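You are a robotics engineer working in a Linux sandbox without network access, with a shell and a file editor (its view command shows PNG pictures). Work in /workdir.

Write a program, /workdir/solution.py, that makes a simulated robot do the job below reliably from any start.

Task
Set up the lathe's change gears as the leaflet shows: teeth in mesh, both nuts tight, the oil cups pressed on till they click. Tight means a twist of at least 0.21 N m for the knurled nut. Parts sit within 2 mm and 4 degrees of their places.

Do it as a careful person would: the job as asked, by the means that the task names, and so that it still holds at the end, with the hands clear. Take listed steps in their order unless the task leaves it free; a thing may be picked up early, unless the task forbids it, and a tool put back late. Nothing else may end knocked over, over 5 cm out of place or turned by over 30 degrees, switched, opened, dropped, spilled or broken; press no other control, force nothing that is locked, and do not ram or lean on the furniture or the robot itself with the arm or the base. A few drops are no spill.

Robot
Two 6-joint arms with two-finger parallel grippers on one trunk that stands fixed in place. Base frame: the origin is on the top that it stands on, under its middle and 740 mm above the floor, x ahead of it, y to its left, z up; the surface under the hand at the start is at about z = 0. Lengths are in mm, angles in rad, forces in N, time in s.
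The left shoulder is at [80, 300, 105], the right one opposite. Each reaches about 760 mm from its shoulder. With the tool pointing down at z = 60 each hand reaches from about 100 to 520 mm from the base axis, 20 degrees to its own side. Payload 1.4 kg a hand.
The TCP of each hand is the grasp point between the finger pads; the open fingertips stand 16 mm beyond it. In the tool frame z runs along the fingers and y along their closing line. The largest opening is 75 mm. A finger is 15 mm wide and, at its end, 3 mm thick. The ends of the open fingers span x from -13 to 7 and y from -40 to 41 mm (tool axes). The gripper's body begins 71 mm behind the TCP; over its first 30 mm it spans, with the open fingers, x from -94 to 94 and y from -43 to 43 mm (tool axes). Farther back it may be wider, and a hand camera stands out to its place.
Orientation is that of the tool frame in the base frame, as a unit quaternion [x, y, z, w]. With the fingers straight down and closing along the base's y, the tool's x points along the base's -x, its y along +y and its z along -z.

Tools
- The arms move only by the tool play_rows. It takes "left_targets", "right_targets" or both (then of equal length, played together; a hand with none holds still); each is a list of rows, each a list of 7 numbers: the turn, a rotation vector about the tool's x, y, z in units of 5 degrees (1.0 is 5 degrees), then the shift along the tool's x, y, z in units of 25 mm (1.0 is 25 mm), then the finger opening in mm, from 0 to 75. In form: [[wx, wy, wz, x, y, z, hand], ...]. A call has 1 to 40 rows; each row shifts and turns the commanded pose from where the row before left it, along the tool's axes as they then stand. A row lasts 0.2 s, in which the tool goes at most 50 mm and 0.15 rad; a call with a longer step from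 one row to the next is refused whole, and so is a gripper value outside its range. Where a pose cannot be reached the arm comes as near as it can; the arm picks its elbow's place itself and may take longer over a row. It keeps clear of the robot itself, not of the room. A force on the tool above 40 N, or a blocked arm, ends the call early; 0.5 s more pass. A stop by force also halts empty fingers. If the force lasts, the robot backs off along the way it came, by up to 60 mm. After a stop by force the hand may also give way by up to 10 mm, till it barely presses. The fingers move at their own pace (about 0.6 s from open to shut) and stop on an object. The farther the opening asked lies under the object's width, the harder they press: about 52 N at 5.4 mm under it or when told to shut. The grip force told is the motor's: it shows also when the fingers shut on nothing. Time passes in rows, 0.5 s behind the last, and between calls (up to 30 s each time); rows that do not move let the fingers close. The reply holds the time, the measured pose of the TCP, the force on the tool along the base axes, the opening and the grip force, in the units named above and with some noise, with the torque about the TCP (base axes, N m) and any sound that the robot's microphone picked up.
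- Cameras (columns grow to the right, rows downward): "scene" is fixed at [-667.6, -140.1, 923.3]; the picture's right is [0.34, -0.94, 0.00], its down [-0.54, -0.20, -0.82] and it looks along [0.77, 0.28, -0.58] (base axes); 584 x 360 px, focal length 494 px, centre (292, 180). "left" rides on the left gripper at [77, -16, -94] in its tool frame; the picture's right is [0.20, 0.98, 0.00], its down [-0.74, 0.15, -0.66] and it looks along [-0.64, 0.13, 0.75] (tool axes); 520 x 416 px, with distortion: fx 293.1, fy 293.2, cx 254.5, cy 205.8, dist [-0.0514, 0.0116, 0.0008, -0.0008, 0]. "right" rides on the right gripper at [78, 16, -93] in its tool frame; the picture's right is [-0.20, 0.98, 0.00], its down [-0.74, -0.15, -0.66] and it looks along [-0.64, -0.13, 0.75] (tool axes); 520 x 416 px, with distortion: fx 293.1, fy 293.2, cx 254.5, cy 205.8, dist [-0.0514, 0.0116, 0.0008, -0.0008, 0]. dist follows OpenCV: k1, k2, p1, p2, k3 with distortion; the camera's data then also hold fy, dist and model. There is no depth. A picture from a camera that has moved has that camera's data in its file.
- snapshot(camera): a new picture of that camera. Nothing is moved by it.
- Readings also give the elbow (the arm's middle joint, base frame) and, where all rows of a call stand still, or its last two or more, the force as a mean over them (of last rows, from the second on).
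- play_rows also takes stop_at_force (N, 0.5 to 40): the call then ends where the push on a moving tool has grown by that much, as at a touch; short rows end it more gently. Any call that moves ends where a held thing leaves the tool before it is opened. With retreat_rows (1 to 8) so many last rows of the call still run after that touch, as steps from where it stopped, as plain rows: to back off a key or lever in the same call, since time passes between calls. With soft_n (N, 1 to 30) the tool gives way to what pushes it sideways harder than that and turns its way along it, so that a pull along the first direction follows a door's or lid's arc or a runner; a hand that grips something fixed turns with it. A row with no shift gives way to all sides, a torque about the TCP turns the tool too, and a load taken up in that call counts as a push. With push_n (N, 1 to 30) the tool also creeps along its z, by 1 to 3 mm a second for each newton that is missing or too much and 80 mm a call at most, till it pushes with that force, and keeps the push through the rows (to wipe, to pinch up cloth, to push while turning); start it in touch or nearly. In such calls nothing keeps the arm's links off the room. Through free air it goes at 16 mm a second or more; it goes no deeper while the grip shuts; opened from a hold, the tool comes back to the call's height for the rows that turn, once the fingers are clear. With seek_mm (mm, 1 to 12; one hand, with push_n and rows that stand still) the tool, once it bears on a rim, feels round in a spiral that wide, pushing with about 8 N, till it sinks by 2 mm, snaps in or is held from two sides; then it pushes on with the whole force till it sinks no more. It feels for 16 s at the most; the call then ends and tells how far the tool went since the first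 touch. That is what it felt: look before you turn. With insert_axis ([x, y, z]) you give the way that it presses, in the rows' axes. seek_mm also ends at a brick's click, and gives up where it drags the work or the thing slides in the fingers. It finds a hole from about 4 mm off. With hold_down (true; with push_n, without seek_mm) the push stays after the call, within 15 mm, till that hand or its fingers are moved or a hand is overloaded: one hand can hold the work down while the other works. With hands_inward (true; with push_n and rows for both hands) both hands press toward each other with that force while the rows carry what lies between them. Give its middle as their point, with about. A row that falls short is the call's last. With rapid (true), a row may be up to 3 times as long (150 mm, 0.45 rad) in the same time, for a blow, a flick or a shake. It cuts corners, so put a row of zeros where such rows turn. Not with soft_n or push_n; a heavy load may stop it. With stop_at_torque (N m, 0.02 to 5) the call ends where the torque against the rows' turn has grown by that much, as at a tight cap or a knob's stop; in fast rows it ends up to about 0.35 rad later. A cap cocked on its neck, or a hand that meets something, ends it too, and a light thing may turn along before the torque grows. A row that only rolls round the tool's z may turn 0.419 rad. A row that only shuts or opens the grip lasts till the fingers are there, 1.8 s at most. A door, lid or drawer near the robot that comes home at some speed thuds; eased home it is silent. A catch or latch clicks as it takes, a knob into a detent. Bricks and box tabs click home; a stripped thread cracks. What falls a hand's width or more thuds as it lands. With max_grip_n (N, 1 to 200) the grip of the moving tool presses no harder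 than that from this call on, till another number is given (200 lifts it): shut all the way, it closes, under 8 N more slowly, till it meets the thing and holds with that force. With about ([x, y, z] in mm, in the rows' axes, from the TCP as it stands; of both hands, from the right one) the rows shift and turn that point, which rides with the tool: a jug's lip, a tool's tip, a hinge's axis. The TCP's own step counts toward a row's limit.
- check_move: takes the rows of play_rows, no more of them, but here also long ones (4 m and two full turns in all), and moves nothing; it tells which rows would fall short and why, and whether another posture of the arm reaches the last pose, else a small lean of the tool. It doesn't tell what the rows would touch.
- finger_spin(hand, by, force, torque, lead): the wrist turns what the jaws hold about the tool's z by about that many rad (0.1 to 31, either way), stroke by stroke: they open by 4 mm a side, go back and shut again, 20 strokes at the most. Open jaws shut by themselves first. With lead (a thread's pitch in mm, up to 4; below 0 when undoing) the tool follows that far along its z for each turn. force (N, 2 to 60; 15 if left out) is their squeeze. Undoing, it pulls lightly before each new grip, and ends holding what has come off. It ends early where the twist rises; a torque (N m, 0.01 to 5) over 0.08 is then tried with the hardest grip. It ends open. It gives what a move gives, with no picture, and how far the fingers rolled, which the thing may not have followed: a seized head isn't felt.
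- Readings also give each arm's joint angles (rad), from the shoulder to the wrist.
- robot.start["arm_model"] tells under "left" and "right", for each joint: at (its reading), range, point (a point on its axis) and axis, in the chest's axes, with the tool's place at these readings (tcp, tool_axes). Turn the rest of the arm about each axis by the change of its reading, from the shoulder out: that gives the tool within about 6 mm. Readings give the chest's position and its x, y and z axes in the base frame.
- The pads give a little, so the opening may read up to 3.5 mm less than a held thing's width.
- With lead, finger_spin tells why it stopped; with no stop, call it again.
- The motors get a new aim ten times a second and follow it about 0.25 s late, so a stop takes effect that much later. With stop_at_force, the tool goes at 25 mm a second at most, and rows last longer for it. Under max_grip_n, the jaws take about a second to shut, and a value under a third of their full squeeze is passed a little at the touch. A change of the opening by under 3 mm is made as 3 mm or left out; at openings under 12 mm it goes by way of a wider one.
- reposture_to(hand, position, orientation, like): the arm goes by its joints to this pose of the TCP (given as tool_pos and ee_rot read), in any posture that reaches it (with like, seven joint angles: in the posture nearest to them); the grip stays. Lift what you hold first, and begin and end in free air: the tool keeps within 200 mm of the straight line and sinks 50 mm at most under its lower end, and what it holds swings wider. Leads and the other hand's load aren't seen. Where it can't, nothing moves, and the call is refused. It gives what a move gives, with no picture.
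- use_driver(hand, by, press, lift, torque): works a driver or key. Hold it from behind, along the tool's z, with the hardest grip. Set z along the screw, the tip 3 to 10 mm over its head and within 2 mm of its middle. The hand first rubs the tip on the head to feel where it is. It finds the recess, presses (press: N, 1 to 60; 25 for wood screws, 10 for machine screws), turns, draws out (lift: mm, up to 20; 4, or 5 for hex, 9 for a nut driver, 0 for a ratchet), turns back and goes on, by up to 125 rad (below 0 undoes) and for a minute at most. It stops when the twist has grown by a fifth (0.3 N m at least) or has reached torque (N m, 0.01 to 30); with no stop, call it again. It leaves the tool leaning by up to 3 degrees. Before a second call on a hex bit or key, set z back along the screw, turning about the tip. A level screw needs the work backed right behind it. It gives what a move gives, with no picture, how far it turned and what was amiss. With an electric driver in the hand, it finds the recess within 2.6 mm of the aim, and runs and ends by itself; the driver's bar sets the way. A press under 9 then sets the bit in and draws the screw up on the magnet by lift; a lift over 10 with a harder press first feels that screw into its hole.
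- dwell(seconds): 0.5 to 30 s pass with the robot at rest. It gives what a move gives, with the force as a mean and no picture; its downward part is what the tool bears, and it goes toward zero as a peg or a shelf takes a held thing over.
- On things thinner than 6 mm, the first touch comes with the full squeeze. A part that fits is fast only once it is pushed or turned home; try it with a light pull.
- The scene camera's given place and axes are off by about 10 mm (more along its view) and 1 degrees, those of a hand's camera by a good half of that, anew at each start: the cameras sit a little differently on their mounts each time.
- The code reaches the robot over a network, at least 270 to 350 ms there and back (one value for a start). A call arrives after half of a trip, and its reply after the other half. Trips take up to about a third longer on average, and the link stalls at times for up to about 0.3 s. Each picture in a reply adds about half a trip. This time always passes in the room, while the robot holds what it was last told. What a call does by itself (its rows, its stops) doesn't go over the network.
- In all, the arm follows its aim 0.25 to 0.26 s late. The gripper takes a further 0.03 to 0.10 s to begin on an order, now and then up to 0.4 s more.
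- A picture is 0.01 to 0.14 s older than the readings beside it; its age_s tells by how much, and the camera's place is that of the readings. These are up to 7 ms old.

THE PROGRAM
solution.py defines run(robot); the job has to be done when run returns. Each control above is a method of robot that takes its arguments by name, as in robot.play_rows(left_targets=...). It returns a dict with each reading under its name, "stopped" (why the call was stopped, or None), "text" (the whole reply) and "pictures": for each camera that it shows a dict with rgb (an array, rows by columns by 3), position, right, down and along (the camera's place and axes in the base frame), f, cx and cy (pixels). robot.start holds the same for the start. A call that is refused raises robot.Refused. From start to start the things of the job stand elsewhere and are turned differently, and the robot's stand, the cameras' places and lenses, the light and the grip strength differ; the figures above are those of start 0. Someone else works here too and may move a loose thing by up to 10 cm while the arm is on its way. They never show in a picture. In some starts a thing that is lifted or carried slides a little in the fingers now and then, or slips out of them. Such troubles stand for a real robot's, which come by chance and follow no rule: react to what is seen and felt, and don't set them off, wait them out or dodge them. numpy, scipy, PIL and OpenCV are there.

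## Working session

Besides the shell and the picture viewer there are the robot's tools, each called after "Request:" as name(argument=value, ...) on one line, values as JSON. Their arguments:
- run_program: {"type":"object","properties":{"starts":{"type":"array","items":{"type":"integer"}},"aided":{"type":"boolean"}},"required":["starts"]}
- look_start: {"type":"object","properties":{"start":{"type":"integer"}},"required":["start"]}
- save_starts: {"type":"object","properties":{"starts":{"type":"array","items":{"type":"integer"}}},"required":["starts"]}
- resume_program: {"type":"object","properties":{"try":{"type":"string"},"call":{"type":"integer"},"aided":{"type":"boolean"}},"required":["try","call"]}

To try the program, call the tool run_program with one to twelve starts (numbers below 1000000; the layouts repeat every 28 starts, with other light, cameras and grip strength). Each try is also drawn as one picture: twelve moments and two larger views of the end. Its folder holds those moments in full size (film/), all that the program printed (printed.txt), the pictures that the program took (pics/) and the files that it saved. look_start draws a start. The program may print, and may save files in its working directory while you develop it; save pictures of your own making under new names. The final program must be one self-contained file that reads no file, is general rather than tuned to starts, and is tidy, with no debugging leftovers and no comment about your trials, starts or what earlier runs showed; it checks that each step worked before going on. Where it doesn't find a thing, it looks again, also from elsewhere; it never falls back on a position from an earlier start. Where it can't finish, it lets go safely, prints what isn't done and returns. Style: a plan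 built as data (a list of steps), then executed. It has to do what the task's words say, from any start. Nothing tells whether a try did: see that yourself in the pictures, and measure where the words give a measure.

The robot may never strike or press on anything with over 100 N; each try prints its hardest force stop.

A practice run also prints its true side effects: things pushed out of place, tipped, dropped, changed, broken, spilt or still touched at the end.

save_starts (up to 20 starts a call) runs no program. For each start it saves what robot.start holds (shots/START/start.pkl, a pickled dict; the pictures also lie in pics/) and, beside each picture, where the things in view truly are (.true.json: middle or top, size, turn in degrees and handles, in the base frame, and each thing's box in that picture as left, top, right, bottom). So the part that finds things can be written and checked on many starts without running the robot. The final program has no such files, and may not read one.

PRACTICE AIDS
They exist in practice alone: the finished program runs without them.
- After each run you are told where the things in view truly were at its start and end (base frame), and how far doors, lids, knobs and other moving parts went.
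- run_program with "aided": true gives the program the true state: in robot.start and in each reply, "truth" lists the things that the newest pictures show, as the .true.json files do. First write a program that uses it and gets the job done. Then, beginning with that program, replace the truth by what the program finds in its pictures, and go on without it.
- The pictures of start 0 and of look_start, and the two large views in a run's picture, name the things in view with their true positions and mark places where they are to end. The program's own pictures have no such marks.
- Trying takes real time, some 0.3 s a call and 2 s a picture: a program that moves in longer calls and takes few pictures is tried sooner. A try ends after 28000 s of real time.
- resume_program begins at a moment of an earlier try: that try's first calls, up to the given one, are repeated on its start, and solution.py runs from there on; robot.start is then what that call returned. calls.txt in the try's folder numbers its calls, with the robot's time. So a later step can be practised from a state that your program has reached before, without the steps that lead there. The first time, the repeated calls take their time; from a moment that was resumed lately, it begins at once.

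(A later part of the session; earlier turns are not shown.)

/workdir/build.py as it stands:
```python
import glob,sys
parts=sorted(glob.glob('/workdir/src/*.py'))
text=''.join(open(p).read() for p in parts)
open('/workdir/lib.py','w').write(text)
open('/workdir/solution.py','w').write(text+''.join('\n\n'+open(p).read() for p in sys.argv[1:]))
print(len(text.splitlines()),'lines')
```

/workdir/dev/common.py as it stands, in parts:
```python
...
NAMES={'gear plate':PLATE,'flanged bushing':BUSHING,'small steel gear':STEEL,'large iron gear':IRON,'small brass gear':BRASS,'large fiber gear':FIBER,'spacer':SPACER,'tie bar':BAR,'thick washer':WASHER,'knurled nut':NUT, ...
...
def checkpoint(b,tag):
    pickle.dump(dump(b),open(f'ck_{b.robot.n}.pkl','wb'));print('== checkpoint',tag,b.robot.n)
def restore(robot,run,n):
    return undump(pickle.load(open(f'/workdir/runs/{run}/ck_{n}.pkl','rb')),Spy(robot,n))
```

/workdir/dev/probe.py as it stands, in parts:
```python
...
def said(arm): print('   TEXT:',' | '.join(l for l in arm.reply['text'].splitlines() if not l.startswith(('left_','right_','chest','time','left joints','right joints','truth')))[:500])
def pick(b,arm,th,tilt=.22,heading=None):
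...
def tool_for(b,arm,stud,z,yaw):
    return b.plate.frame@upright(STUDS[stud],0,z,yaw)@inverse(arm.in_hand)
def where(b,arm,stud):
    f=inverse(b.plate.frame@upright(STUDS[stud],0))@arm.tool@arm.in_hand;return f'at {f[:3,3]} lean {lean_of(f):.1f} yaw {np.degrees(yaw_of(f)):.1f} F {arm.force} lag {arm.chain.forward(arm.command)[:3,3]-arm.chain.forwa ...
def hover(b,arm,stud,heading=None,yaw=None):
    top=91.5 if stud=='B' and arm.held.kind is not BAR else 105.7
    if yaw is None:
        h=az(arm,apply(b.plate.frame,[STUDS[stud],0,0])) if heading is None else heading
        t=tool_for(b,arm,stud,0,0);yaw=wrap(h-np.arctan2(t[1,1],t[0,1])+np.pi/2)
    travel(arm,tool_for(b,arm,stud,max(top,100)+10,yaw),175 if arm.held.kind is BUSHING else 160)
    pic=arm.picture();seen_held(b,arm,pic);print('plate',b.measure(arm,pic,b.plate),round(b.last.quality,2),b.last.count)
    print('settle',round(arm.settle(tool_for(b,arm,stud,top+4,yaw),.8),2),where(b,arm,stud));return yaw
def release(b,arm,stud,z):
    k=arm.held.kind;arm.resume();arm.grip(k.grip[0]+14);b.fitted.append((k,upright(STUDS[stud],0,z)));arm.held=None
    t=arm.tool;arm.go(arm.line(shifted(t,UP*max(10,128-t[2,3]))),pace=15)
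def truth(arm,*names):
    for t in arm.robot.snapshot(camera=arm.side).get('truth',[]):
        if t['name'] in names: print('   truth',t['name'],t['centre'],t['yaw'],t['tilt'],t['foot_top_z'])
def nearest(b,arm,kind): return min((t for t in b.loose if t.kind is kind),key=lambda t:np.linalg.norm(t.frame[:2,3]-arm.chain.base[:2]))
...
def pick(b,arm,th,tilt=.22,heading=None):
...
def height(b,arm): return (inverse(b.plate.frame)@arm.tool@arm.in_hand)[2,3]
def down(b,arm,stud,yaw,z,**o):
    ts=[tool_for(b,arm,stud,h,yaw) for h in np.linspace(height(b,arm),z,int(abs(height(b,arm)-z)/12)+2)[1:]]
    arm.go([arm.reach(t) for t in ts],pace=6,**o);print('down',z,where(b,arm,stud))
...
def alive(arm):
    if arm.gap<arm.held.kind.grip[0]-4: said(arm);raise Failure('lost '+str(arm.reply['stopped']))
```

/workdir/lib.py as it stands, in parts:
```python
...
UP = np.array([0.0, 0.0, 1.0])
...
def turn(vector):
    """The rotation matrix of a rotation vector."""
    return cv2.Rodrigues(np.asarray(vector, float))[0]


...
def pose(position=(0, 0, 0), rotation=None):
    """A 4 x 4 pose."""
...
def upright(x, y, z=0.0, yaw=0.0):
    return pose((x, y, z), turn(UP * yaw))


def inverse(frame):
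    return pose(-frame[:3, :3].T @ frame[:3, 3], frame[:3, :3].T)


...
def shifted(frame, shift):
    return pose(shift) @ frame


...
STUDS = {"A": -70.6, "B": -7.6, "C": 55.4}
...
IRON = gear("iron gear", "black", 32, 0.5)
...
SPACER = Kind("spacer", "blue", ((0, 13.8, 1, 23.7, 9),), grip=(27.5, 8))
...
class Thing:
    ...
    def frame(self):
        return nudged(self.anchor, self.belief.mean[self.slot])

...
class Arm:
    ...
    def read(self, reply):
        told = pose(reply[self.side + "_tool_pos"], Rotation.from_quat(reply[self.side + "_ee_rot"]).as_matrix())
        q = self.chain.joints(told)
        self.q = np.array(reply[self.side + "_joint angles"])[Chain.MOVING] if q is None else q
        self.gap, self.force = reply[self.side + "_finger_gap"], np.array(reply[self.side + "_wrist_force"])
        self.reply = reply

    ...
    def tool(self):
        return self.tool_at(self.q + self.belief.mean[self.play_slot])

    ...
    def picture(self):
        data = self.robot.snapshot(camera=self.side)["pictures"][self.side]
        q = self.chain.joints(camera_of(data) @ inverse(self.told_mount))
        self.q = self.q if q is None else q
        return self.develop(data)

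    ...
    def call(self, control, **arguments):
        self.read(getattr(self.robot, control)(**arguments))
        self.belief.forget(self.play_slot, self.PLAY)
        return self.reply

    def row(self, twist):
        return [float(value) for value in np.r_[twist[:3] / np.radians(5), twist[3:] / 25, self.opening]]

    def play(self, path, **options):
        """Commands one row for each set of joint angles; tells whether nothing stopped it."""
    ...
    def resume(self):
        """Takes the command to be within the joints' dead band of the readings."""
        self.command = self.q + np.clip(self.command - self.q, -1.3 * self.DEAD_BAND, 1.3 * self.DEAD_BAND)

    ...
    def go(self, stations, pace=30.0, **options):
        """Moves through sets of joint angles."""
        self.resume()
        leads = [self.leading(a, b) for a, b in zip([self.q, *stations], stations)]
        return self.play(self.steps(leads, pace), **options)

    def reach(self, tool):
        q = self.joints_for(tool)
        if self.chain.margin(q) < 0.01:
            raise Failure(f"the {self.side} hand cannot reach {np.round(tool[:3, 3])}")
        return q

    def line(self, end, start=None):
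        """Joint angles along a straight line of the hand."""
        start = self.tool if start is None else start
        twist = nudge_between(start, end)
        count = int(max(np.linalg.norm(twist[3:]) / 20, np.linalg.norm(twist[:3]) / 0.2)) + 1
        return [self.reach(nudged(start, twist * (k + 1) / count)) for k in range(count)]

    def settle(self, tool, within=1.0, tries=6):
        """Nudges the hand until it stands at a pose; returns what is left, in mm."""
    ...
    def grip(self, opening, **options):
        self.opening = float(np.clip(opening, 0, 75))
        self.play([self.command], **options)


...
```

```bash
cd /workdir && cat > dev/t2.py <<'EOF'
def twist_down(b,arm,stud,yaw,z0,z1,amp=.12,rate=1.5,off=(0,0),half=2,n=None,circ=0):
    n=n or int((z0-z1)/rate);ts=[]
    for k in range(1,n+1):
        ph=(k/half+.5)%2;a=amp*2*(min(ph,2-ph)-.5)
        c=circ*np.array([np.cos(k*np.pi/4),np.sin(k*np.pi/4),0])*(k<n)
        ts.append(shifted(tool_for(b,arm,stud,z0+(z1-z0)*k/n,yaw+a),c+[*off,0]))
    arm.play([arm.reach(t) for t in ts]);print('twist',z1,where(b,arm,stud))
def run(robot):
    b=restore(robot,'011_start1',98);arm=b.arms[0];yaw=np.radians(-78.5)
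    down(b,arm,'A',yaw,80)
    twist_down(b,arm,'A',yaw,78,66);truth(arm,'small steel gear')
    z=66
    for i in range(12):
        z1=max(height(b,arm)-10,20)
        twist_down(b,arm,'A',yaw,z,z1,n=16,circ=3,amp=.12);truth(arm,'small steel gear');z=z1
        if height(b,arm)<30: break
    checkpoint(b,'x')
EOF
python build.py dev/common.py dev/probe.py dev/t2.py
```

```text
823 lines
```

Request:
resume_program(try="runs/011_start1", call=98, aided=true)

```text
start 1: the program ran to its end; ended at 218 s after 27 calls; force stops 0; side effects: cg pinion is still touched; picture: runs/016_start1/film.png
truly, at the start (base frame, mm): gear plate middle [373.0, 145.0, 53.0], turned -136.0 degrees; flanged bushing middle [698.0, 240.0, 26.0], turned 18.0 degrees; flanged bushing middle [488.0, 394.0, 26.0], turned 90.0 degrees; flanged bushing middle [332.0, 235.0, 26.0], turned -139.0 degrees; small steel gear middle [380.0, 431.0, 12.0], turned -176.0 degrees; large iron gear middle [218.0, 14.0, 14.0], turned -133.0 degrees; small brass gear middle [524.0, 455.0, 12.0], turned -97.0 degrees; large fiber gear middle [576.0, 257.0, 12.0], turned 66.0 degrees; spacer middle [160.0, -152.0, 12.0], turned -51.0 degrees; spacer middle [268.0, -72.0, 12.0], turned 105.0 degrees; tie bar middle [479.0, 115.0, 19.0], turned -135.0 degrees; knurled nut middle [268.0, 287.0, 7.0], turned -116.0 degrees; knurled nut middle [116.0, 201.0, 7.0], turned 177.0 degrees; oil cup middle [433.0, 311.0, 9.0], turned 85.0 degrees; oil cup middle [280.0, 176.0, 9.0], turned -20.0 degrees; oil cup middle [185.0, 191.0, 9.0], turned -174.0 degrees
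truly, at the end (base frame, mm): gear plate middle [373.0, 145.0, 53.0], turned -136.0 degrees; flanged bushing middle [333.0, 106.0, 44.0], turned -9.0 degrees; flanged bushing middle [378.0, 150.0, 44.0], turned 52.0 degrees; flanged bushing middle [424.0, 194.0, 44.0], turned -145.0 degrees; small steel gear middle [424.0, 194.0, 75.0], turned 144.0 degrees; large iron gear middle [218.0, 14.0, 14.0], turned -133.0 degrees; small brass gear middle [524.0, 455.0, 12.0], turned -97.0 degrees; large fiber gear middle [584.0, 256.0, 12.0], turned 66.0 degrees; spacer middle [160.0, -152.0, 12.0], turned -51.0 degrees; spacer middle [268.0, -72.0, 12.0], turned 105.0 degrees; tie bar middle [479.0, 115.0, 19.0], turned -135.0 degrees; thick washer middle [391.0, 26.0, 17.0], turned -135.0 degrees; thick washer middle [350.0, -11.0, 17.0], turned -127.0 degrees; knurled nut middle [268.0, 287.0, 7.0], turned -116.0 degrees; knurled nut middle [116.0, 201.0, 7.0], turned 177.0 degrees; oil cup middle [433.0, 311.0, 9.0], turned 85.0 degrees
down 80 at [-0.  -0.8 78.1] lean 0.4 yaw -78.7 F [ 1.3 -0.5  0. ] lag [ 0.2 -1.3 -5.5] None
twist 66 at [-0.7  0.  68.2] lean 0.4 yaw -79.9 F [ 1.  -0.5  0.5] lag [-0.6 -0.3 -2.2] None
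   truth small steel gear [423.0, 194.0, 78.0] 144.0 2 [65.0, 91.0]
twist 58.210141876856426 at [-1.1  0.4 67.4] lean 0.8 yaw -80.1 F [ 3.7 -1.5  5.4] lag [-0.7 -0.4 -9.2] None
   truth small steel gear [424.0, 194.0, 78.0] 144.0 1 [65.0, 90.0]
twist 57.44246586860582 at [-0.5  0.9 67. ] lean 1.1 yaw -79.8 F [-1.2  0.7  2.3] lag [-0.5  0.3 -9.5] None
   truth small steel gear [424.0, 194.0, 77.0] 144.0 1 [65.0, 90.0]
twist 56.95718127897261 at [-0.5  0.9 66.6] lean 1.1 yaw -80.0 F [-0.8  0.2  1.9] lag [-0.5  0.3 -9.6] None
   truth small steel gear [424.0, 194.0, 77.0] 144.0 1 [64.0, 89.0]
twist 56.55970510605795 at [-0.7  1.  66.3] lean 1.1 yaw -80.0 F [ 1.2 -0.2  3.9] lag [-0.7  0.1 -9.7] None
   truth small steel gear [424.0, 194.0, 76.0] 144.0 0 [64.0, 89.0]
twist 56.26368590697891 at [-0.7  1.1 66. ] lean 1.2 yaw -79.9 F [ 1.9 -0.6  2.3] lag [-0.7  0.2 -9.7] None
   truth small steel gear [424.0, 194.0, 76.0] 144.0 0 [64.0, 88.0]
twist 55.96932898706966 at [-0.9  1.1 65.8] lean 1.3 yaw -79.9 F [ 2.  -0.3  3. ] lag [-0.8 -0.  -9.8] None
   truth small steel gear [424.0, 194.0, 76.0] 144.0 0 [64.0, 88.0]
twist 55.77800751007446 at [-0.9  1.1 65.6] lean 1.3 yaw -79.9 F [1.7 0.2 3.4] lag [-0.8 -0.  -9.8] None
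   truth small steel gear [424.0, 194.0, 76.0] 144.0 0 [63.0, 88.0]
twist 55.575063647094055 at [-1.3  0.8 65.4] lean 1.3 yaw -80.1 F [0.1 0.1 2.2] lag [-0.9 -0.5 -9.8] None
   truth small steel gear [424.0, 194.0, 75.0] 144.0 0 [63.0, 88.0]
twist 55.377588899515516 at [-1.2  0.8 65.3] lean 1.3 yaw -80.1 F [ 1.  -0.3  2.7] lag [-0.8 -0.4 -9.9] None
   truth small steel gear [424.0, 194.0, 75.0] 144.0 0 [63.0, 87.0]
twist 55.27717229546738 at [-1.5  1.  65.1] lean 1.3 yaw -80.1 F [ 0.  -0.1  2.2] lag [-1.1 -0.5 -9.8] None
   truth small steel gear [424.0, 194.0, 75.0] 144.0 0 [63.0, 87.0]
twist 55.07879590947533 at [-1.1  1.1 65. ] lean 1.2 yaw -79.8 F [ 0.4 -0.1  2.1] lag [-1.  -0.1 -9.9] None
   truth small steel gear [424.0, 194.0, 75.0] 144.0 0 [63.0, 87.0]
twist 54.97169161108435 at [-1.5  1.  65. ] lean 1.3 yaw -80.1 F [ 0.8 -0.4  2.5] lag [ -1.1  -0.5 -10. ] None
   truth small steel gear [424.0, 194.0, 75.0] 144.0 0 [63.0, 87.0]
== checkpoint x 125
```

```bash
cd /workdir && python - <<'EOF'
import re
s=open('dev/t2.py').read()
s=s[:s.index('def run')]
open('dev/tw.py','w').write(s)
open('dev/t2.py','w').write('''
def run(robot):
    b=restore(robot,'016_start1',125);arm=b.arms[0];yaw=np.radians(-78.5)
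    z=55
    for i in range(12):
        z1=max(height(b,arm)-min(14+3*i,32),18)
        twist_down(b,arm,'A',yaw,z,z1,n=16,circ=2,amp=.12);truth(arm,'small steel gear');z=z1
        if height(b,arm)<30: break
    checkpoint(b,'x')
''')
EOF
python build.py dev/common.py dev/probe.py dev/tw.py dev/t2.py
```

```text
823 lines
```

Request:
resume_program(try="runs/016_start1", call=125, aided=true)

```text
start 1: the program ran to its end; ended at 274 s after 24 calls; force stops 0; side effects: cg pinion is still touched; picture: runs/017_start1/film.png
truly, at the start (base frame, mm): gear plate middle [373.0, 145.0, 53.0], turned -136.0 degrees; flanged bushing middle [698.0, 240.0, 26.0], turned 18.0 degrees; flanged bushing middle [488.0, 394.0, 26.0], turned 90.0 degrees; flanged bushing middle [332.0, 235.0, 26.0], turned -139.0 degrees; small steel gear middle [380.0, 431.0, 12.0], turned -176.0 degrees; large iron gear middle [218.0, 14.0, 14.0], turned -133.0 degrees; small brass gear middle [524.0, 455.0, 12.0], turned -97.0 degrees; large fiber gear middle [576.0, 257.0, 12.0], turned 66.0 degrees; spacer middle [160.0, -152.0, 12.0], turned -51.0 degrees; spacer middle [268.0, -72.0, 12.0], turned 105.0 degrees; tie bar middle [479.0, 115.0, 19.0], turned -135.0 degrees; knurled nut middle [268.0, 287.0, 7.0], turned -116.0 degrees; knurled nut middle [116.0, 201.0, 7.0], turned 177.0 degrees; oil cup middle [433.0, 311.0, 9.0], turned 85.0 degrees; oil cup middle [280.0, 176.0, 9.0], turned -20.0 degrees; oil cup middle [185.0, 191.0, 9.0], turned -174.0 degrees
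truly, at the end (base frame, mm): gear plate middle [373.0, 145.0, 53.0], turned -136.0 degrees; flanged bushing middle [333.0, 106.0, 44.0], turned -9.0 degrees; flanged bushing middle [378.0, 150.0, 44.0], turned 52.0 degrees; flanged bushing middle [424.0, 194.0, 44.0], turned -143.0 degrees; small steel gear middle [424.0, 194.0, 72.0], turned 144.0 degrees; large iron gear middle [218.0, 14.0, 14.0], turned -133.0 degrees; small brass gear middle [524.0, 455.0, 12.0], turned -97.0 degrees; large fiber gear middle [584.0, 256.0, 12.0], turned 66.0 degrees; spacer middle [160.0, -152.0, 12.0], turned -51.0 degrees; spacer middle [268.0, -72.0, 12.0], turned 105.0 degrees; tie bar middle [479.0, 115.0, 19.0], turned -135.0 degrees; thick washer middle [391.0, 26.0, 17.0], turned -135.0 degrees; thick washer middle [350.0, -11.0, 17.0], turned -127.0 degrees; knurled nut middle [268.0, 287.0, 7.0], turned -116.0 degrees; knurled nut middle [116.0, 201.0, 7.0], turned 177.0 degrees; oil cup middle [433.0, 311.0, 9.0], turned 85.0 degrees
twist 50.97885041951278 at [-1.3  0.7 64.8] lean 1.2 yaw -80.0 F [ 1.6 -0.3  4.4] lag [ -0.9  -0.5 -13.8] None
   truth small steel gear [424.0, 194.0, 75.0] 144.0 0 [63.0, 87.0]
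twist 47.77017411045435 at [-1.4  0.7 64.5] lean 1.5 yaw -80.1 F [ 0.8 -0.8  5.4] lag [ -0.8  -0.6 -16.7] None
   truth small steel gear [424.0, 194.0, 75.0] 144.0 0 [63.0, 87.0]
twist 44.48572966817741 at [-1.1  1.1 64.4] lean 1.7 yaw -80.0 F [ 0.9 -0.8  6.9] lag [ -0.7  -0.1 -19.9] None
   truth small steel gear [424.0, 194.0, 75.0] 144.0 0 [63.0, 87.0]
twist 41.39707282274409 at [-1.3  1.1 64.1] lean 2.1 yaw -79.9 F [-1.9  0.5  7.2] lag [ -0.7  -0.3 -22.7] None
   truth small steel gear [424.0, 194.0, 75.0] 144.0 1 [62.0, 87.0]
twist 38.118227371648345 at [-1.3  1.1 63.9] lean 2.1 yaw -79.9 F [-0.8 -0.2  9.2] lag [ -0.7  -0.3 -25.7] None
   truth small steel gear [424.0, 194.0, 75.0] 144.0 1 [62.0, 87.0]
twist 34.918362951111746 at [-1.   1.3 63.6] lean 2.3 yaw -80.0 F [ 0.1  0.2 11.1] lag [ -0.5  -0.  -28.6] None
   truth small steel gear [424.0, 194.0, 75.0] 144.0 1 [62.0, 87.0]
twist 31.629581612862097 at [-1.   1.4 63. ] lean 2.5 yaw -80.0 F [ 1.1 -0.4 12.7] lag [ -0.5   0.1 -31.3] None
   truth small steel gear [424.0, 194.0, 74.0] 144.0 1 [62.0, 87.0]
twist 31.042333704607792 at [-1.1  1.3 62.5] lean 2.7 yaw -80.0 F [-2.2  0.1 12.2] lag [ -0.5  -0.  -31.4] None
   truth small steel gear [424.0, 194.0, 74.0] 144.0 1 [61.0, 86.0]
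twist 30.546993095312267 at [-1.1  1.3 62.1] lean 2.7 yaw -80.0 F [-1.9  1.  12. ] lag [ -0.5  -0.  -31.5] None
   truth small steel gear [424.0, 194.0, 73.0] 144.0 1 [61.0, 86.0]
twist 30.14731962959202 at [-0.9  1.7 61.6] lean 2.8 yaw -79.9 F [-2.2  1.5 10.8] lag [ -0.5   0.4 -31.3] None
   truth small steel gear [424.0, 194.0, 73.0] 144.0 1 [60.0, 85.0]
twist 29.555001314023173 at [-1.1  1.6 61.2] lean 2.9 yaw -80.0 F [-1.9  1.1 11.6] lag [ -0.5   0.2 -31.5] None
   truth small steel gear [424.0, 194.0, 72.0] 144.0 1 [60.0, 85.0]
twist 29.161808312106913 at [-0.9  1.7 60.9] lean 2.9 yaw -79.9 F [-2.9  0.6 12.1] lag [ -0.5   0.4 -31.6] None
   truth small steel gear [424.0, 194.0, 72.0] 144.0 1 [59.0, 85.0]
== checkpoint x 149
```

```bash
cd /workdir && cat > dev/t2.py <<'EOF'
def run(robot):
    b=restore(robot,'011_start1',98);arm=b.arms[0];yaw0=np.radians(-78.5)
    for d in (5,10,15,20,25,30,45,60):
        yaw=yaw0+np.radians(d);print('YAW',d)
        down(b,arm,'A',yaw,80);arm.settle(tool_for(b,arm,'A',74,yaw),.8)
        down(b,arm,'A',yaw,64);down(b,arm,'A',yaw,52);truth(arm,'small steel gear')
        down(b,arm,'A',yaw,85)
        for t in arm.robot.snapshot(camera=arm.side).get('truth',[]):
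            if t['name']=='flanged bushing' and t['centre'][0]>400: print('   bushing',t['centre'],t['yaw'])
EOF
python build.py dev/common.py dev/probe.py dev/tw.py dev/t2.py
```

```text
823 lines
```

Request:
resume_program(try="runs/011_start1", call=98, aided=true)

```text
start 1: the program ran to its end; ended at 251 s after 75 calls; force stops 0; side effects: cg pinion is still touched; picture: runs/018_start1/film.png
truly, at the start (base frame, mm): gear plate middle [373.0, 145.0, 53.0], turned -136.0 degrees; flanged bushing middle [698.0, 240.0, 26.0], turned 18.0 degrees; flanged bushing middle [488.0, 394.0, 26.0], turned 90.0 degrees; flanged bushing middle [332.0, 235.0, 26.0], turned -139.0 degrees; small steel gear middle [380.0, 431.0, 12.0], turned -176.0 degrees; large iron gear middle [218.0, 14.0, 14.0], turned -133.0 degrees; small brass gear middle [524.0, 455.0, 12.0], turned -97.0 degrees; large fiber gear middle [576.0, 257.0, 12.0], turned 66.0 degrees; spacer middle [160.0, -152.0, 12.0], turned -51.0 degrees; spacer middle [268.0, -72.0, 12.0], turned 105.0 degrees; tie bar middle [479.0, 115.0, 19.0], turned -135.0 degrees; knurled nut middle [268.0, 287.0, 7.0], turned -116.0 degrees; knurled nut middle [116.0, 201.0, 7.0], turned 177.0 degrees; oil cup middle [433.0, 311.0, 9.0], turned 85.0 degrees; oil cup middle [280.0, 176.0, 9.0], turned -20.0 degrees; oil cup middle [185.0, 191.0, 9.0], turned -174.0 degrees
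truly, at the end (base frame, mm): gear plate middle [373.0, 145.0, 53.0], turned -136.0 degrees; flanged bushing middle [333.0, 106.0, 44.0], turned -9.0 degrees; flanged bushing middle [378.0, 150.0, 44.0], turned 52.0 degrees; flanged bushing middle [423.0, 194.0, 60.0], turned -85.0 degrees; small steel gear middle [424.0, 194.0, 91.0], turned -155.0 degrees; large iron gear middle [218.0, 14.0, 14.0], turned -133.0 degrees; small brass gear middle [524.0, 455.0, 12.0], turned -97.0 degrees; large fiber gear middle [584.0, 256.0, 12.0], turned 66.0 degrees; spacer middle [160.0, -152.0, 12.0], turned -51.0 degrees; spacer middle [268.0, -72.0, 12.0], turned 105.0 degrees; tie bar middle [479.0, 115.0, 19.0], turned -135.0 degrees; thick washer middle [350.0, -11.0, 17.0], turned -127.0 degrees; knurled nut middle [268.0, 287.0, 7.0], turned -116.0 degrees; knurled nut middle [116.0, 201.0, 7.0], turned 177.0 degrees; oil cup middle [433.0, 311.0, 9.0], turned 85.0 degrees; oil cup middle [280.0, 176.0, 9.0], turned -20.0 degrees
  0.8 -4.9] lag [-1.1 -0.8  7.6] None
   bushing [423.0, 194.0, 54.0] -130.0
YAW 20
down 80 at [-1.3 -0.1 77.3] lean 0.4 yaw -58.9 F [-2.5  0.  -6. ] lag [ 0.   2.3 10. ] None
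down 64 at [-0.6  0.6 65.1] lean 0.1 yaw -58.3 F [ 5.9 -2.3  1.9] lag [-0.9 -0.8  0.7] None
down 52 at [-0.6  0.1 64.6] lean 1.1 yaw -58.2 F [ 4.  -0.9  5.9] lag [ -0.1  -1.1 -10.8] None
   truth small steel gear [423.0, 194.0, 75.0] 166.0 0 [63.0, 87.0]
down 85 at [-0.6  0.1 80. ] lean 0.3 yaw -58.4 F [-4.4  1.  -4.6] lag [-0.5 -0.7  4.8] None
   bushing [423.0, 194.0, 59.0] -125.0
YAW 25
down 80 at [-1.4  0.1 80.6] lean 0.5 yaw -53.8 F [-4.6  0.6 -3.5] lag [ 0.2  2.3 -2.4] None
down 64 at [-0.8  0.2 64.9] lean 0.2 yaw -53.6 F [ 1.6 -1.6 -0.8] lag [-1.2 -0.8 -8.2] None
down 52 at [-0.6  0.2 64.1] lean 0.7 yaw -53.5 F [ 4.2 -1.6  9.9] lag [ -1.2  -1.  -19.4] None
   truth small steel gear [423.0, 194.0, 75.0] 170.0 0 [63.0, 87.0]
down 85 at [-0.6  0.2 77. ] lean 0.1 yaw -53.6 F [-5.1  1.5 -4.2] lag [-0.8 -1.   6.3] None
   bushing [423.0, 194.0, 56.0] -121.0
YAW 30
down 80 at [-1.2  0.2 77.8] lean 0.4 yaw -48.5 F [-3.5  1.4 -3.7] lag [-0.1  2.1  0.4] None
down 64 at [-0.5  0.  64.9] lean 0.2 yaw -48.4 F [ 6.8 -2.3  3.3] lag [-0.7 -0.8  0.9] None
down 52 at [-0.3  0.5 64.1] lean 1.2 yaw -48.6 F [ 4.3 -2.2  8.1] lag [ -0.4  -0.5 -11. ] None
   truth small steel gear [423.0, 194.0, 75.0] 175.0 1 [62.0, 87.0]
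down 85 at [-0.1  0.1 76.9] lean 0.2 yaw -48.6 F [-5.3  1.  -4.8] lag [-0.6 -0.1  6.6] None
   bushing [423.0, 194.0, 56.0] -116.0
YAW 45
down 80 at [-1.1 -0.8 77.8] lean 0.5 yaw -33.3 F [-3.8  1.5 -4.2] lag [1.  2.1 1.9] None
down 64 at [-0.9 -0.  64.5] lean 0.2 yaw -33.1 F [ 4.  -1.8  3.2] lag [-1.2 -0.6 -6.1] None
down 52 at [-0.5 -0.2 63.8] lean 0.7 yaw -33.3 F [ 4.7 -1.9  8.8] lag [ -0.9  -0.5 -17.5] None
   truth small steel gear [423.0, 194.0, 74.0] -169.0 0 [62.0, 87.0]
down 85 at [-0.6 -0.7 76.8] lean 0.2 yaw -33.2 F [-4.8  0.9 -4. ] lag [-0.3 -0.9  6.4] None
   bushing [423.0, 194.0, 56.0] -100.0
YAW 60
down 80 at [-1.4 -1.  79.7] lean 0.6 yaw -18.4 F [-5.   2.8 -4.9] lag [ 1.   1.8 -1.6] None
down 64 at [-0.8  0.2 65.8] lean 0.4 yaw -18.2 F [ 5.  -1.5 -0.5] lag [-1.2 -0.5  0.1] None
down 52 at [-1.  -0.1 64.3] lean 1.3 yaw -18.5 F [ 4.9 -2.   5.8] lag [ -0.6  -1.  -10.4] None
   truth small steel gear [423.0, 194.0, 74.0] -155.0 1 [62.0, 87.0]
down 85 at [-0.9 -0.1 81.3] lean 0.4 yaw -18.5 F [-5.   1.6 -5.6] lag [-1.  -0.7  2.7] None
   bushing [423.0, 194.0, 60.0] -85.0
```

```bash
cd /workdir && head -20 runs/018_start1/printed.txt; cat >> dev/tw.py <<'EOF'
def cone(b,arm,stud,yaw,z0,z1,amp,n=16,per=8):
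    ts=[];pl=b.plate.frame@upright(STUDS[stud],0);h=height(b,arm)
    for k in range(1,n+1):
        a=amp*np.array([np.cos(k*2*np.pi/per),np.sin(k*2*np.pi/per),0])*(k<n)
        f=pl@pose((0,0,h+4),turn(a))@pose((0,0,-4));f=shifted(f,UP*(z0+(z1-z0)*k/n-h))@upright(0,0,0,yaw)
        ts.append(f@inverse(arm.in_hand))
    arm.play([arm.reach(t) for t in ts]);print('cone',amp,round(z1,1),where(b,arm,stud))
EOF
cat > dev/t2.py <<'EOF'
def run(robot):
    b=restore(robot,'016_start1',125);arm=b.arms[0];yaw=np.radians(-78.5)
    z=55
    for amp in (.03,.03,.05,.05,.08,.08,.08,.08):
        z1=max(height(b,arm)-14,18)
        cone(b,arm,'A',yaw,z,z1,amp);truth(arm,'small steel gear');z=z1
        if height(b,arm)<30: break
    checkpoint(b,'x')
EOF
python build.py dev/common.py dev/probe.py dev/tw.py dev/t2.py
```

```text
YAW 5
down 80 at [ 1.2 -1.2 76.4] lean 0.7 yaw -73.8 F [ 2.2 -0.7  0.1] lag [ 1.2 -0.8 -3.8] None
down 64 at [-0.2  0.3 66.8] lean 0.0 yaw -73.5 F [ 4.7 -2.7  3.4] lag [-0.3  0.1 -1.1] None
down 52 at [-0.3  0.6 64.2] lean 1.2 yaw -73.4 F [ 3.9 -0.6 11. ] lag [ -0.7   0.1 -19.5] None
   truth small steel gear [423.0, 194.0, 75.0] 150.0 0 [63.0, 87.0]
down 85 at [-0.7  0.6 72.2] lean 0.6 yaw -73.5 F [-4.5  1.4 -4.2] lag [-1.2 -0.1 11. ] None
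   bushing [423.0, 194.0, 51.0] -140.0
YAW 10
down 80 at [-1.2  0.1 73.9] lean 0.7 yaw -68.8 F [-2.3  0.5 -5.1] lag [-0.6  2.1 13.4] None
down 64 at [-0.3  0.4 65.5] lean 0.1 yaw -68.4 F [ 6.8 -2.1  1.4] lag [-0.6 -0.7  0.4] None
down 52 at [-0.4  0.2 64.7] lean 1.3 yaw -68.6 F [ 5.1 -1.9  5.4] lag [ -0.  -1. -11.] None
   truth small steel gear [423.0, 194.0, 75.0] 155.0 0 [63.0, 87.0]
down 85 at [-0.8  0.1 84.4] lean 0.9 yaw -68.4 F [-7.2  2.3 -5.4] lag [-0.4 -1.3 -1.1] None
   bushing [423.0, 194.0, 64.0] -135.0
YAW 15
down 80 at [-1.  -0.  84.9] lean 0.9 yaw -63.8 F [-4.5  0.7 -3.6] lag [ 0.6  2.  -6.7] None
down 64 at [-0.6  0.5 66.9] lean 0.4 yaw -63.5 F [ 0.2  0.1 -0.4] lag [ -1.1  -0.7 -10.2] None
down 52 at [-0.3  0.4 64.3] lean 0.5 yaw -63.4 F [ 3.9 -0.8  9.6] lag [ -1.   -0.4 -19.6] None
   truth small steel gear [423.0, 194.0, 75.0] 160.0 0 [63.0, 87.0]
down 85 at [-0.9  0.4 75.7] lean 0.2 yaw -63.4 F [-5.2  0.8 -4.9] lag [-1.1 -0.8  7.6] None
823 lines
```

Request:
resume_program(try="runs/016_start1", call=125, aided=true)

```text
start 1: the program ran to its end; ended at 255 s after 16 calls; force stops 0; side effects: cg pinion is still touched; picture: runs/019_start1/film.png
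truly, at the start (base frame, mm): gear plate middle [373.0, 145.0, 53.0], turned -136.0 degrees; flanged bushing middle [698.0, 240.0, 26.0], turned 18.0 degrees; flanged bushing middle [488.0, 394.0, 26.0], turned 90.0 degrees; flanged bushing middle [332.0, 235.0, 26.0], turned -139.0 degrees; small steel gear middle [380.0, 431.0, 12.0], turned -176.0 degrees; large iron gear middle [218.0, 14.0, 14.0], turned -133.0 degrees; small brass gear middle [524.0, 455.0, 12.0], turned -97.0 degrees; large fiber gear middle [576.0, 257.0, 12.0], turned 66.0 degrees; spacer middle [160.0, -152.0, 12.0], turned -51.0 degrees; spacer middle [268.0, -72.0, 12.0], turned 105.0 degrees; tie bar middle [479.0, 115.0, 19.0], turned -135.0 degrees; knurled nut middle [268.0, 287.0, 7.0], turned -116.0 degrees; knurled nut middle [116.0, 201.0, 7.0], turned 177.0 degrees; oil cup middle [433.0, 311.0, 9.0], turned 85.0 degrees; oil cup middle [280.0, 176.0, 9.0], turned -20.0 degrees; oil cup middle [185.0, 191.0, 9.0], turned -174.0 degrees
truly, at the end (base frame, mm): gear plate middle [373.0, 145.0, 53.0], turned -136.0 degrees; flanged bushing middle [333.0, 106.0, 44.0], turned -9.0 degrees; flanged bushing middle [378.0, 150.0, 44.0], turned 52.0 degrees; flanged bushing middle [423.0, 194.0, 44.0], turned -150.0 degrees; small steel gear middle [423.0, 194.0, 65.0], turned 135.0 degrees; large iron gear middle [218.0, 14.0, 14.0], turned -133.0 degrees; small brass gear middle [524.0, 455.0, 12.0], turned -97.0 degrees; large fiber gear middle [584.0, 256.0, 12.0], turned 66.0 degrees; spacer middle [160.0, -152.0, 12.0], turned -51.0 degrees; spacer middle [268.0, -72.0, 12.0], turned 105.0 degrees; tie bar middle [479.0, 115.0, 19.0], turned -135.0 degrees; thick washer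 middle [391.0, 26.0, 17.0], turned -135.0 degrees; thick washer middle [350.0, -11.0, 17.0], turned -127.0 degrees; knurled nut middle [268.0, 287.0, 7.0], turned -116.0 degrees; knurled nut middle [116.0, 201.0, 7.0], turned 177.0 degrees; oil cup middle [433.0, 311.0, 9.0], turned 85.0 degrees
cone 0.03 51.0 at [-0.4  1.1 64.3] lean 1.2 yaw -78.7 F [ 1.7 -0.3  4.8] lag [ -0.6   0.2 -13.3] None
   truth small steel gear [424.0, 194.0, 75.0] 145.0 1 [62.0, 87.0]
cone 0.03 50.3 at [-0.7  1.2 63.7] lean 1.1 yaw -78.5 F [ 1.7 -1.4  5.4] lag [ -0.9   0.1 -13.4] None
   truth small steel gear [424.0, 194.0, 74.0] 145.0 1 [62.0, 86.0]
cone 0.05 49.7 at [ 0.1  1.5 62.2] lean 1.4 yaw -78.5 F [ 2.8 -1.   5.4] lag [ -0.7   0.5 -12.5] None
   truth small steel gear [424.0, 194.0, 72.0] 145.0 1 [60.0, 85.0]
cone 0.05 48.2 at [ 0.3  1.3 60.8] lean 1.3 yaw -78.6 F [3.2 0.2 5.7] lag [ -0.4   0.6 -12.5] None
   truth small steel gear [424.0, 194.0, 71.0] 145.0 1 [58.0, 83.0]
cone 0.08 46.8 at [ 0.8  1.3 58.6] lean 1.4 yaw -78.7 F [ 3.6 -1.2  5.7] lag [  0.    0.8 -11.8] None
   truth small steel gear [423.0, 194.0, 69.0] 145.0 2 [56.0, 82.0]
cone 0.08 44.6 at [ 0.6  1.7 56.8] lean 1.7 yaw -78.6 F [0.5 0.8 4.9] lag [ -0.5   0.8 -12.2] None
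   truth small steel gear [423.0, 194.0, 67.0] 143.0 1 [54.0, 80.0]
cone 0.08 42.8 at [ 0.9  1.6 55.2] lean 1.8 yaw -78.5 F [0.9 0.5 4.2] lag [ -0.1   0.9 -12.3] None
   truth small steel gear [423.0, 194.0, 66.0] 139.0 1 [53.0, 78.0]
cone 0.08 41.2 at [ 1.   1.6 53.5] lean 1.6 yaw -78.6 F [1.5 0.  3.7] lag [ -0.    1.1 -12.2] None
   truth small steel gear [423.0, 194.0, 65.0] 135.0 1 [52.0, 77.0]
== checkpoint x 141
```

```bash
cd /workdir && cat > dev/t2.py <<'EOF'
def run(robot):
    b=restore(robot,'019_start1',141);arm=b.arms[0];yaw=np.radians(-78.5)
    pic=arm.picture();cv2.imwrite('a.png',cv2.resize(pic.rgb[::-1,::-1,::-1],None,fx=2,fy=2,interpolation=cv2.INTER_CUBIC))
    for n in (10,15,20,25,30):
        arm.call('play_rows',left_targets=[arm.row(np.zeros(6))]*8,push_n=n,insert_axis=[float(x) for x in -arm.tool[2,:3]]);said(arm)
        print(n,where(b,arm,'A'));truth(arm,'small steel gear')
        if height(b,arm)<30: break
EOF
python build.py dev/common.py dev/probe.py dev/tw.py dev/t2.py
```

```text
823 lines
```

Request:
resume_program(try="runs/019_start1", call=141, aided=true)

```text
start 1: the program ran to its end; ended at 271 s after 11 calls; force stops 0; side effects: cg pinion is still touched; picture: runs/020_start1/film.png
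truly, at the start (base frame, mm): gear plate middle [373.0, 145.0, 53.0], turned -136.0 degrees; flanged bushing middle [698.0, 240.0, 26.0], turned 18.0 degrees; flanged bushing middle [488.0, 394.0, 26.0], turned 90.0 degrees; flanged bushing middle [332.0, 235.0, 26.0], turned -139.0 degrees; small steel gear middle [380.0, 431.0, 12.0], turned -176.0 degrees; large iron gear middle [218.0, 14.0, 14.0], turned -133.0 degrees; small brass gear middle [524.0, 455.0, 12.0], turned -97.0 degrees; large fiber gear middle [576.0, 257.0, 12.0], turned 66.0 degrees; spacer middle [160.0, -152.0, 12.0], turned -51.0 degrees; spacer middle [268.0, -72.0, 12.0], turned 105.0 degrees; tie bar middle [479.0, 115.0, 19.0], turned -135.0 degrees; knurled nut middle [268.0, 287.0, 7.0], turned -116.0 degrees; knurled nut middle [116.0, 201.0, 7.0], turned 177.0 degrees; oil cup middle [433.0, 311.0, 9.0], turned 85.0 degrees; oil cup middle [280.0, 176.0, 9.0], turned -20.0 degrees; oil cup middle [185.0, 191.0, 9.0], turned -174.0 degrees
truly, at the end (base frame, mm): gear plate middle [373.0, 145.0, 53.0], turned -136.0 degrees; flanged bushing middle [333.0, 106.0, 44.0], turned -9.0 degrees; flanged bushing middle [378.0, 150.0, 44.0], turned 52.0 degrees; flanged bushing middle [424.0, 194.0, 44.0], turned -150.0 degrees; small steel gear middle [424.0, 194.0, 33.0], turned 134.0 degrees; large iron gear middle [218.0, 14.0, 14.0], turned -133.0 degrees; small brass gear middle [524.0, 455.0, 12.0], turned -97.0 degrees; large fiber gear middle [584.0, 256.0, 12.0], turned 66.0 degrees; spacer middle [160.0, -152.0, 12.0], turned -51.0 degrees; spacer middle [268.0, -72.0, 12.0], turned 105.0 degrees; tie bar middle [479.0, 115.0, 19.0], turned -135.0 degrees; thick washer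 middle [391.0, 26.0, 17.0], turned -135.0 degrees; thick washer middle [350.0, -11.0, 17.0], turned -127.0 degrees; knurled nut middle [268.0, 287.0, 7.0], turned -116.0 degrees; knurled nut middle [116.0, 201.0, 7.0], turned 177.0 degrees; oil cup middle [433.0, 311.0, 9.0], turned 85.0 degrees
   TEXT: 
10 at [ 0.5  1.6 53. ] lean 1.7 yaw -78.6 F [ 2.8 -0.3  9.4] lag [ -0.1   0.9 -11.7] None
   truth small steel gear [423.0, 194.0, 64.0] 135.0 1 [52.0, 77.0]
   TEXT: 
15 at [ 0.6  1.8 52.4] lean 2.4 yaw -78.7 F [ 1.5 -0.1 14.4] lag [  0.1   1.  -11. ] None
   truth small steel gear [423.0, 194.0, 64.0] 135.0 2 [52.0, 77.0]
   TEXT: 
20 at [ 0.3  2.2 51.8] lean 3.2 yaw -78.7 F [-0.7  0.2 19.3] lag [  0.1   1.  -10.4] None
   truth small steel gear [424.0, 194.0, 64.0] 135.0 2 [52.0, 77.0]
   TEXT: 
25 at [-0.6  2.2 43.1] lean 4.0 yaw -78.6 F [-3.5  0.6 20.3] lag [-0.1  0.4 -1.6] None
   truth small steel gear [424.0, 194.0, 56.0] 134.0 1 [44.0, 69.0]
   TEXT: 
30 at [-0.8  2.6 19.6] lean 4.0 yaw -78.6 F [-3.6  0.9 24.5] lag [-0.4  0.5 21.9] None
   truth small steel gear [424.0, 194.0, 33.0] 134.0 1 [21.0, 46.0]
```

```bash
cd /workdir
cat >> dev/tw.py <<'EOF'
def push(b,arm,stud,n,rows=8):
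    arm.call('play_rows',**{arm.side+'_targets':[arm.row(np.zeros(6))]*rows},push_n=n,insert_axis=[float(x) for x in -arm.tool[2,:3]]);arm.resume()
    print('push',n,arm.reply['time'],where(b,arm,stud))
EOF
cat > dev/t2.py <<'EOF'
def run(robot):
    b=restore(robot,'019_start1',141);arm=b.arms[0];yaw=np.radians(-78.5)
    for n in (30,30,30):
        push(b,arm,'A',n);truth(arm,'small steel gear')
        if height(b,arm)<23: break
    push(b,arm,'A',2,3)
    release(b,arm,'A',21.7)
    for kind,stud,z in ((SPACER,'C',21.7),(IRON,'B',21.7)):
        checkpoint(b,'before '+kind.name+stud)
        pick(b,arm,nearest(b,arm,kind));yaw=hover(b,arm,stud);checkpoint(b,'over '+stud);alive(arm)
        nm=[n for n in NAMES if NAMES[n] is kind]
        down(b,arm,stud,yaw,78);arm.settle(tool_for(b,arm,stud,74,yaw),.8)
        for zz in (60,45,30,z-6):
            down(b,arm,stud,yaw,zz);truth(arm,*nm)
            if height(b,arm)>zz+10: break
        for n in (10,15,20,25,30,30):
            if height(b,arm)<z+2: break
            push(b,arm,stud,n);truth(arm,*nm)
        if height(b,arm)>z+2: checkpoint(b,'stuck');return
        release(b,arm,stud,z)
    checkpoint(b,'end')
EOF
python build.py dev/common.py dev/probe.py dev/tw.py dev/t2.py
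```

```text
823 lines
```

Request:
resume_program(try="runs/019_start1", call=141, aided=true)

```text
start 1: the program ran to its end; ended at 371 s after 78 calls; force stops 0; side effects: none; picture: runs/021_start1/film.png
truly, at the start (base frame, mm): gear plate middle [373.0, 145.0, 53.0], turned -136.0 degrees; flanged bushing middle [698.0, 240.0, 26.0], turned 18.0 degrees; flanged bushing middle [488.0, 394.0, 26.0], turned 90.0 degrees; flanged bushing middle [332.0, 235.0, 26.0], turned -139.0 degrees; small steel gear middle [380.0, 431.0, 12.0], turned -176.0 degrees; large iron gear middle [218.0, 14.0, 14.0], turned -133.0 degrees; small brass gear middle [524.0, 455.0, 12.0], turned -97.0 degrees; large fiber gear middle [576.0, 257.0, 12.0], turned 66.0 degrees; spacer middle [160.0, -152.0, 12.0], turned -51.0 degrees; spacer middle [268.0, -72.0, 12.0], turned 105.0 degrees; tie bar middle [479.0, 115.0, 19.0], turned -135.0 degrees; knurled nut middle [268.0, 287.0, 7.0], turned -116.0 degrees; knurled nut middle [116.0, 201.0, 7.0], turned 177.0 degrees; oil cup middle [433.0, 311.0, 9.0], turned 85.0 degrees; oil cup middle [280.0, 176.0, 9.0], turned -20.0 degrees; oil cup middle [185.0, 191.0, 9.0], turned -174.0 degrees
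truly, at the end (base frame, mm): gear plate middle [373.0, 145.0, 53.0], turned -136.0 degrees; flanged bushing middle [333.0, 106.0, 44.0], turned -9.0 degrees; flanged bushing middle [379.0, 150.0, 44.0], turned 52.0 degrees; flanged bushing middle [424.0, 194.0, 44.0], turned -149.0 degrees; small steel gear middle [424.0, 194.0, 33.0], turned 134.0 degrees; large iron gear middle [379.0, 150.0, 35.0], turned -97.0 degrees; small brass gear middle [524.0, 455.0, 12.0], turned -97.0 degrees; large fiber gear middle [584.0, 256.0, 12.0], turned 66.0 degrees; spacer middle [160.0, -152.0, 12.0], turned -51.0 degrees; spacer middle [334.0, 106.0, 33.0], turned 130.0 degrees; tie bar middle [479.0, 115.0, 19.0], turned -135.0 degrees; thick washer middle [350.0, -11.0, 17.0], turned -127.0 degrees; knurled nut middle [268.0, 287.0, 7.0], turned -116.0 degrees; knurled nut middle [116.0, 201.0, 7.0], turned 177.0 degrees; oil cup middle [433.0, 311.0, 9.0], turned 85.0 degrees; oil cup middle [280.0, 176.0, 9.0], turned -20.0 degrees
5 F [ 0.6  0.1 11. ] lag [  0.4   2.8 -10.3] None
   truth spacer [160.0, -152.0, 12.0] -51.0 0 [0.0, 24.0]
   truth spacer [333.0, 106.0, 72.0] 130.0 1 [59.0, 84.0]
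push 15 308.4 at [ 0.2  0.3 53.5] lean 1.1 yaw -93.4 F [ 0.1 -0.1 14.4] lag [ 0.2  2.4 -4.6] None
   truth spacer [160.0, -152.0, 12.0] -51.0 0 [0.0, 24.0]
   truth spacer [333.0, 106.0, 66.0] 130.0 1 [54.0, 78.0]
push 20 311.4 at [ 0.1  0.4 38.3] lean 1.8 yaw -93.4 F [-0.8  0.8 15.2] lag [ 1.4  1.7 -1.9] None
   truth spacer [160.0, -152.0, 12.0] -51.0 0 [0.0, 24.0]
   truth spacer [333.0, 106.0, 51.0] 130.0 1 [39.0, 64.0]
push 25 314.4 at [ 0.3  1.  19.4] lean 2.2 yaw -93.4 F [-2.   1.5 23.4] lag [2.5 1.6 2.9] None
   truth spacer [160.0, -152.0, 12.0] -51.0 0 [0.0, 24.0]
   truth spacer [333.0, 106.0, 33.0] 130.0 1 [21.0, 45.0]
== checkpoint before iron gearB 184
see iron gear True 0.78 [ 1.  -0.4 -0. ] tilt 0.22
settle 1.55
gripped    n=192 t=331.0 gap 29.5 F [0.7 0.6 0.1] lag [ 2.1 -0.7  7. ] None
lifted     n=193 t=332.3 gap 29.5 F [-0.1  1.2 -6.4] lag [ 4.4 -6.1 20.6] None
held True 0.83 54 [-0.1 -1.3  0. ] [-0.7  0.2 -0.4]
plate True 0.68 131
settle 1.54 at [-0.2 -0.7 92.6] lean 0.5 yaw 38.9 F [ 4.9 -1.1 -3. ] lag [-4.8  1.9  4.3] None
== checkpoint over B 201
down 78 at [-0.1  0.  75.9] lean 0.4 yaw 38.9 F [ 5.5 -3.6 -3.2] lag [-0.4  0.1  3.5] None
down 60 at [-0.1  1.  66.7] lean 0.4 yaw 38.8 F [ 6.2 -0.6  1.5] lag [-0.6  0.6 -5.2] None
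   truth large iron gear [379.0, 151.0, 81.0] -97.0 1 [66.0, 95.0]
down 45 at [ 0.3  1.5 61.7] lean 1.6 yaw 38.7 F [ 3.   0.2 11.5] lag [ -0.9   1.3 -23.6] None
   truth large iron gear [379.0, 150.0, 77.0] -97.0 1 [62.0, 91.0]
push 10 354.4 at [ 0.3  1.5 61.8] lean 1.6 yaw 38.7 F [1.2 1.  8. ] lag [ -0.4   1.  -10.7] None
   truth large iron gear [379.0, 150.0, 77.0] -97.0 1 [62.0, 91.0]
push 15 357.4 at [ 0.3  1.7 61.6] lean 1.9 yaw 38.7 F [ 2.8 -0.1 12.5] lag [-0.2  1.  -8.4] None
   truth large iron gear [379.0, 150.0, 77.0] -97.0 1 [62.0, 92.0]
push 20 360.4 at [ 0.4  1.9 57.9] lean 2.5 yaw 38.8 F [ 0.4  0.3 15.4] lag [ 0.6  0.8 -2.2] None
   truth large iron gear [379.0, 150.0, 74.0] -97.0 2 [58.0, 89.0]
push 25 363.4 at [ 0.5  1.9 44.7] lean 3.2 yaw 38.6 F [-1.9  0.6 16.7] lag [ 0.6  1.  -2.3] None
   truth large iron gear [379.0, 150.0, 60.0] -97.0 2 [44.0, 77.0]
push 30 366.4 at [ 0.8  2.1 19.1] lean 3.2 yaw 38.6 F [-1.8  2.8 20. ] lag [1.8 1.  4.6] None
   truth large iron gear [379.0, 150.0, 35.0] -97.0 2 [20.0, 51.0]
== checkpoint end 219
```

```bash
cd /workdir && head -22 runs/021_start1/printed.txt | cut -c1-150; cat > dev/t2.py <<'EOF'
def run(robot):
    b=restore(robot,'019_start1',141);arm=b.arms[0];yaw=np.radians(-78.5)
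    for n in (25,25,25,25):
        push(b,arm,'A',n,3);truth(arm,'small steel gear')
        if height(b,arm)<47: break
    push(b,arm,'A',1,3)
    arm.grip(44);truth(arm,'small steel gear');arm.call('dwell',seconds=3);truth(arm,'small steel gear')
    arm.opening=70;arm.go(arm.line(shifted(arm.tool,UP*25)));pic=arm.picture();cv2.imwrite('a.png',cv2.resize(pic.rgb[::-1,::-1,::-1],None,fx=2,fy=2,interpolation=cv2.INTER_CUBIC))
EOF
python build.py dev/common.py dev/probe.py dev/tw.py dev/t2.py
```

```text
push 30 257.6 at [-0.4  2.3 47.1] lean 3.9 yaw -78.6 F [-2.9  1.2 20. ] lag [ 0.1  0.3 -2.8] None
   truth small steel gear [424.0, 194.0, 60.0] 134.0 1 [47.0, 73.0]
push 30 260.6 at [-0.6  2.6 19.9] lean 3.7 yaw -78.6 F [-5.   1.4 20.4] lag [1.2 0.1 5.3] None
   truth small steel gear [424.0, 194.0, 33.0] 134.0 1 [21.0, 46.0]
push 2 262.7 at [-0.8  2.3 21. ] lean 3.4 yaw -78.5 F [-6.9  2.   9.8] lag [ 1.1 -0.2  4.2] None
== checkpoint before spacerC 148
see spacer True 0.97 [ 0.7 -0.2  0. ] tilt 0.22
settle 3.23
gripped    n=158 t=281.6 gap 27.1 F [ 1.2 -1.8  0.3] lag [ 1.5 -2.9  9.4] None
lifted     n=159 t=282.9 gap 27.1 F [ 0.6 -1.4 -2.7] lag [-0.1 -1.7 13.4] None
held True 0.83 52 [-0.  -0.6 -0. ] [-1.   0.1 -1.8]
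plate True 0.73 279
settle 0.65 at [  0.4  -0.5 109.6] lean 0.1 yaw -93.4 F [ 3.1 -1.1  0.8] lag [ 1.3 -0.3  1.2] None
== checkpoint over C 164
down 78 at [ 0.9 -0.8 79. ] lean 0.1 yaw -93.6 F [ 1.6 -0.8  1.6] lag [ 1.2  0.6 -7.8] None
down 60 at [ 0.  -0.  66.2] lean 0.3 yaw -93.5 F [ 1.1 -0.4  5. ] lag [  0.8   2.2 -12.9] None
   truth spacer [160.0, -152.0, 12.0] -51.0 0 [0.0, 24.0]
   truth spacer [333.0, 106.0, 79.0] 130.0 1 [66.0, 91.0]
down 45 at [ 0.2  0.1 58.9] lean 0.8 yaw -93.5 F [ 1.  -0.5 11.6] lag [  0.4   2.1 -20.6] None
   truth spacer [160.0, -152.0, 12.0] -51.0 0 [0.0, 24.0]
   truth spacer [333.0, 106.0, 72.0] 130.0 1 [59.0, 84.0]
push 10 305.4 at [ 0.8  0.3 58.9] lean 0.8 yaw -93.5 F [ 0.6  0.1 11. ] lag [  0.4   2.8 -10.3] None
823 lines
```

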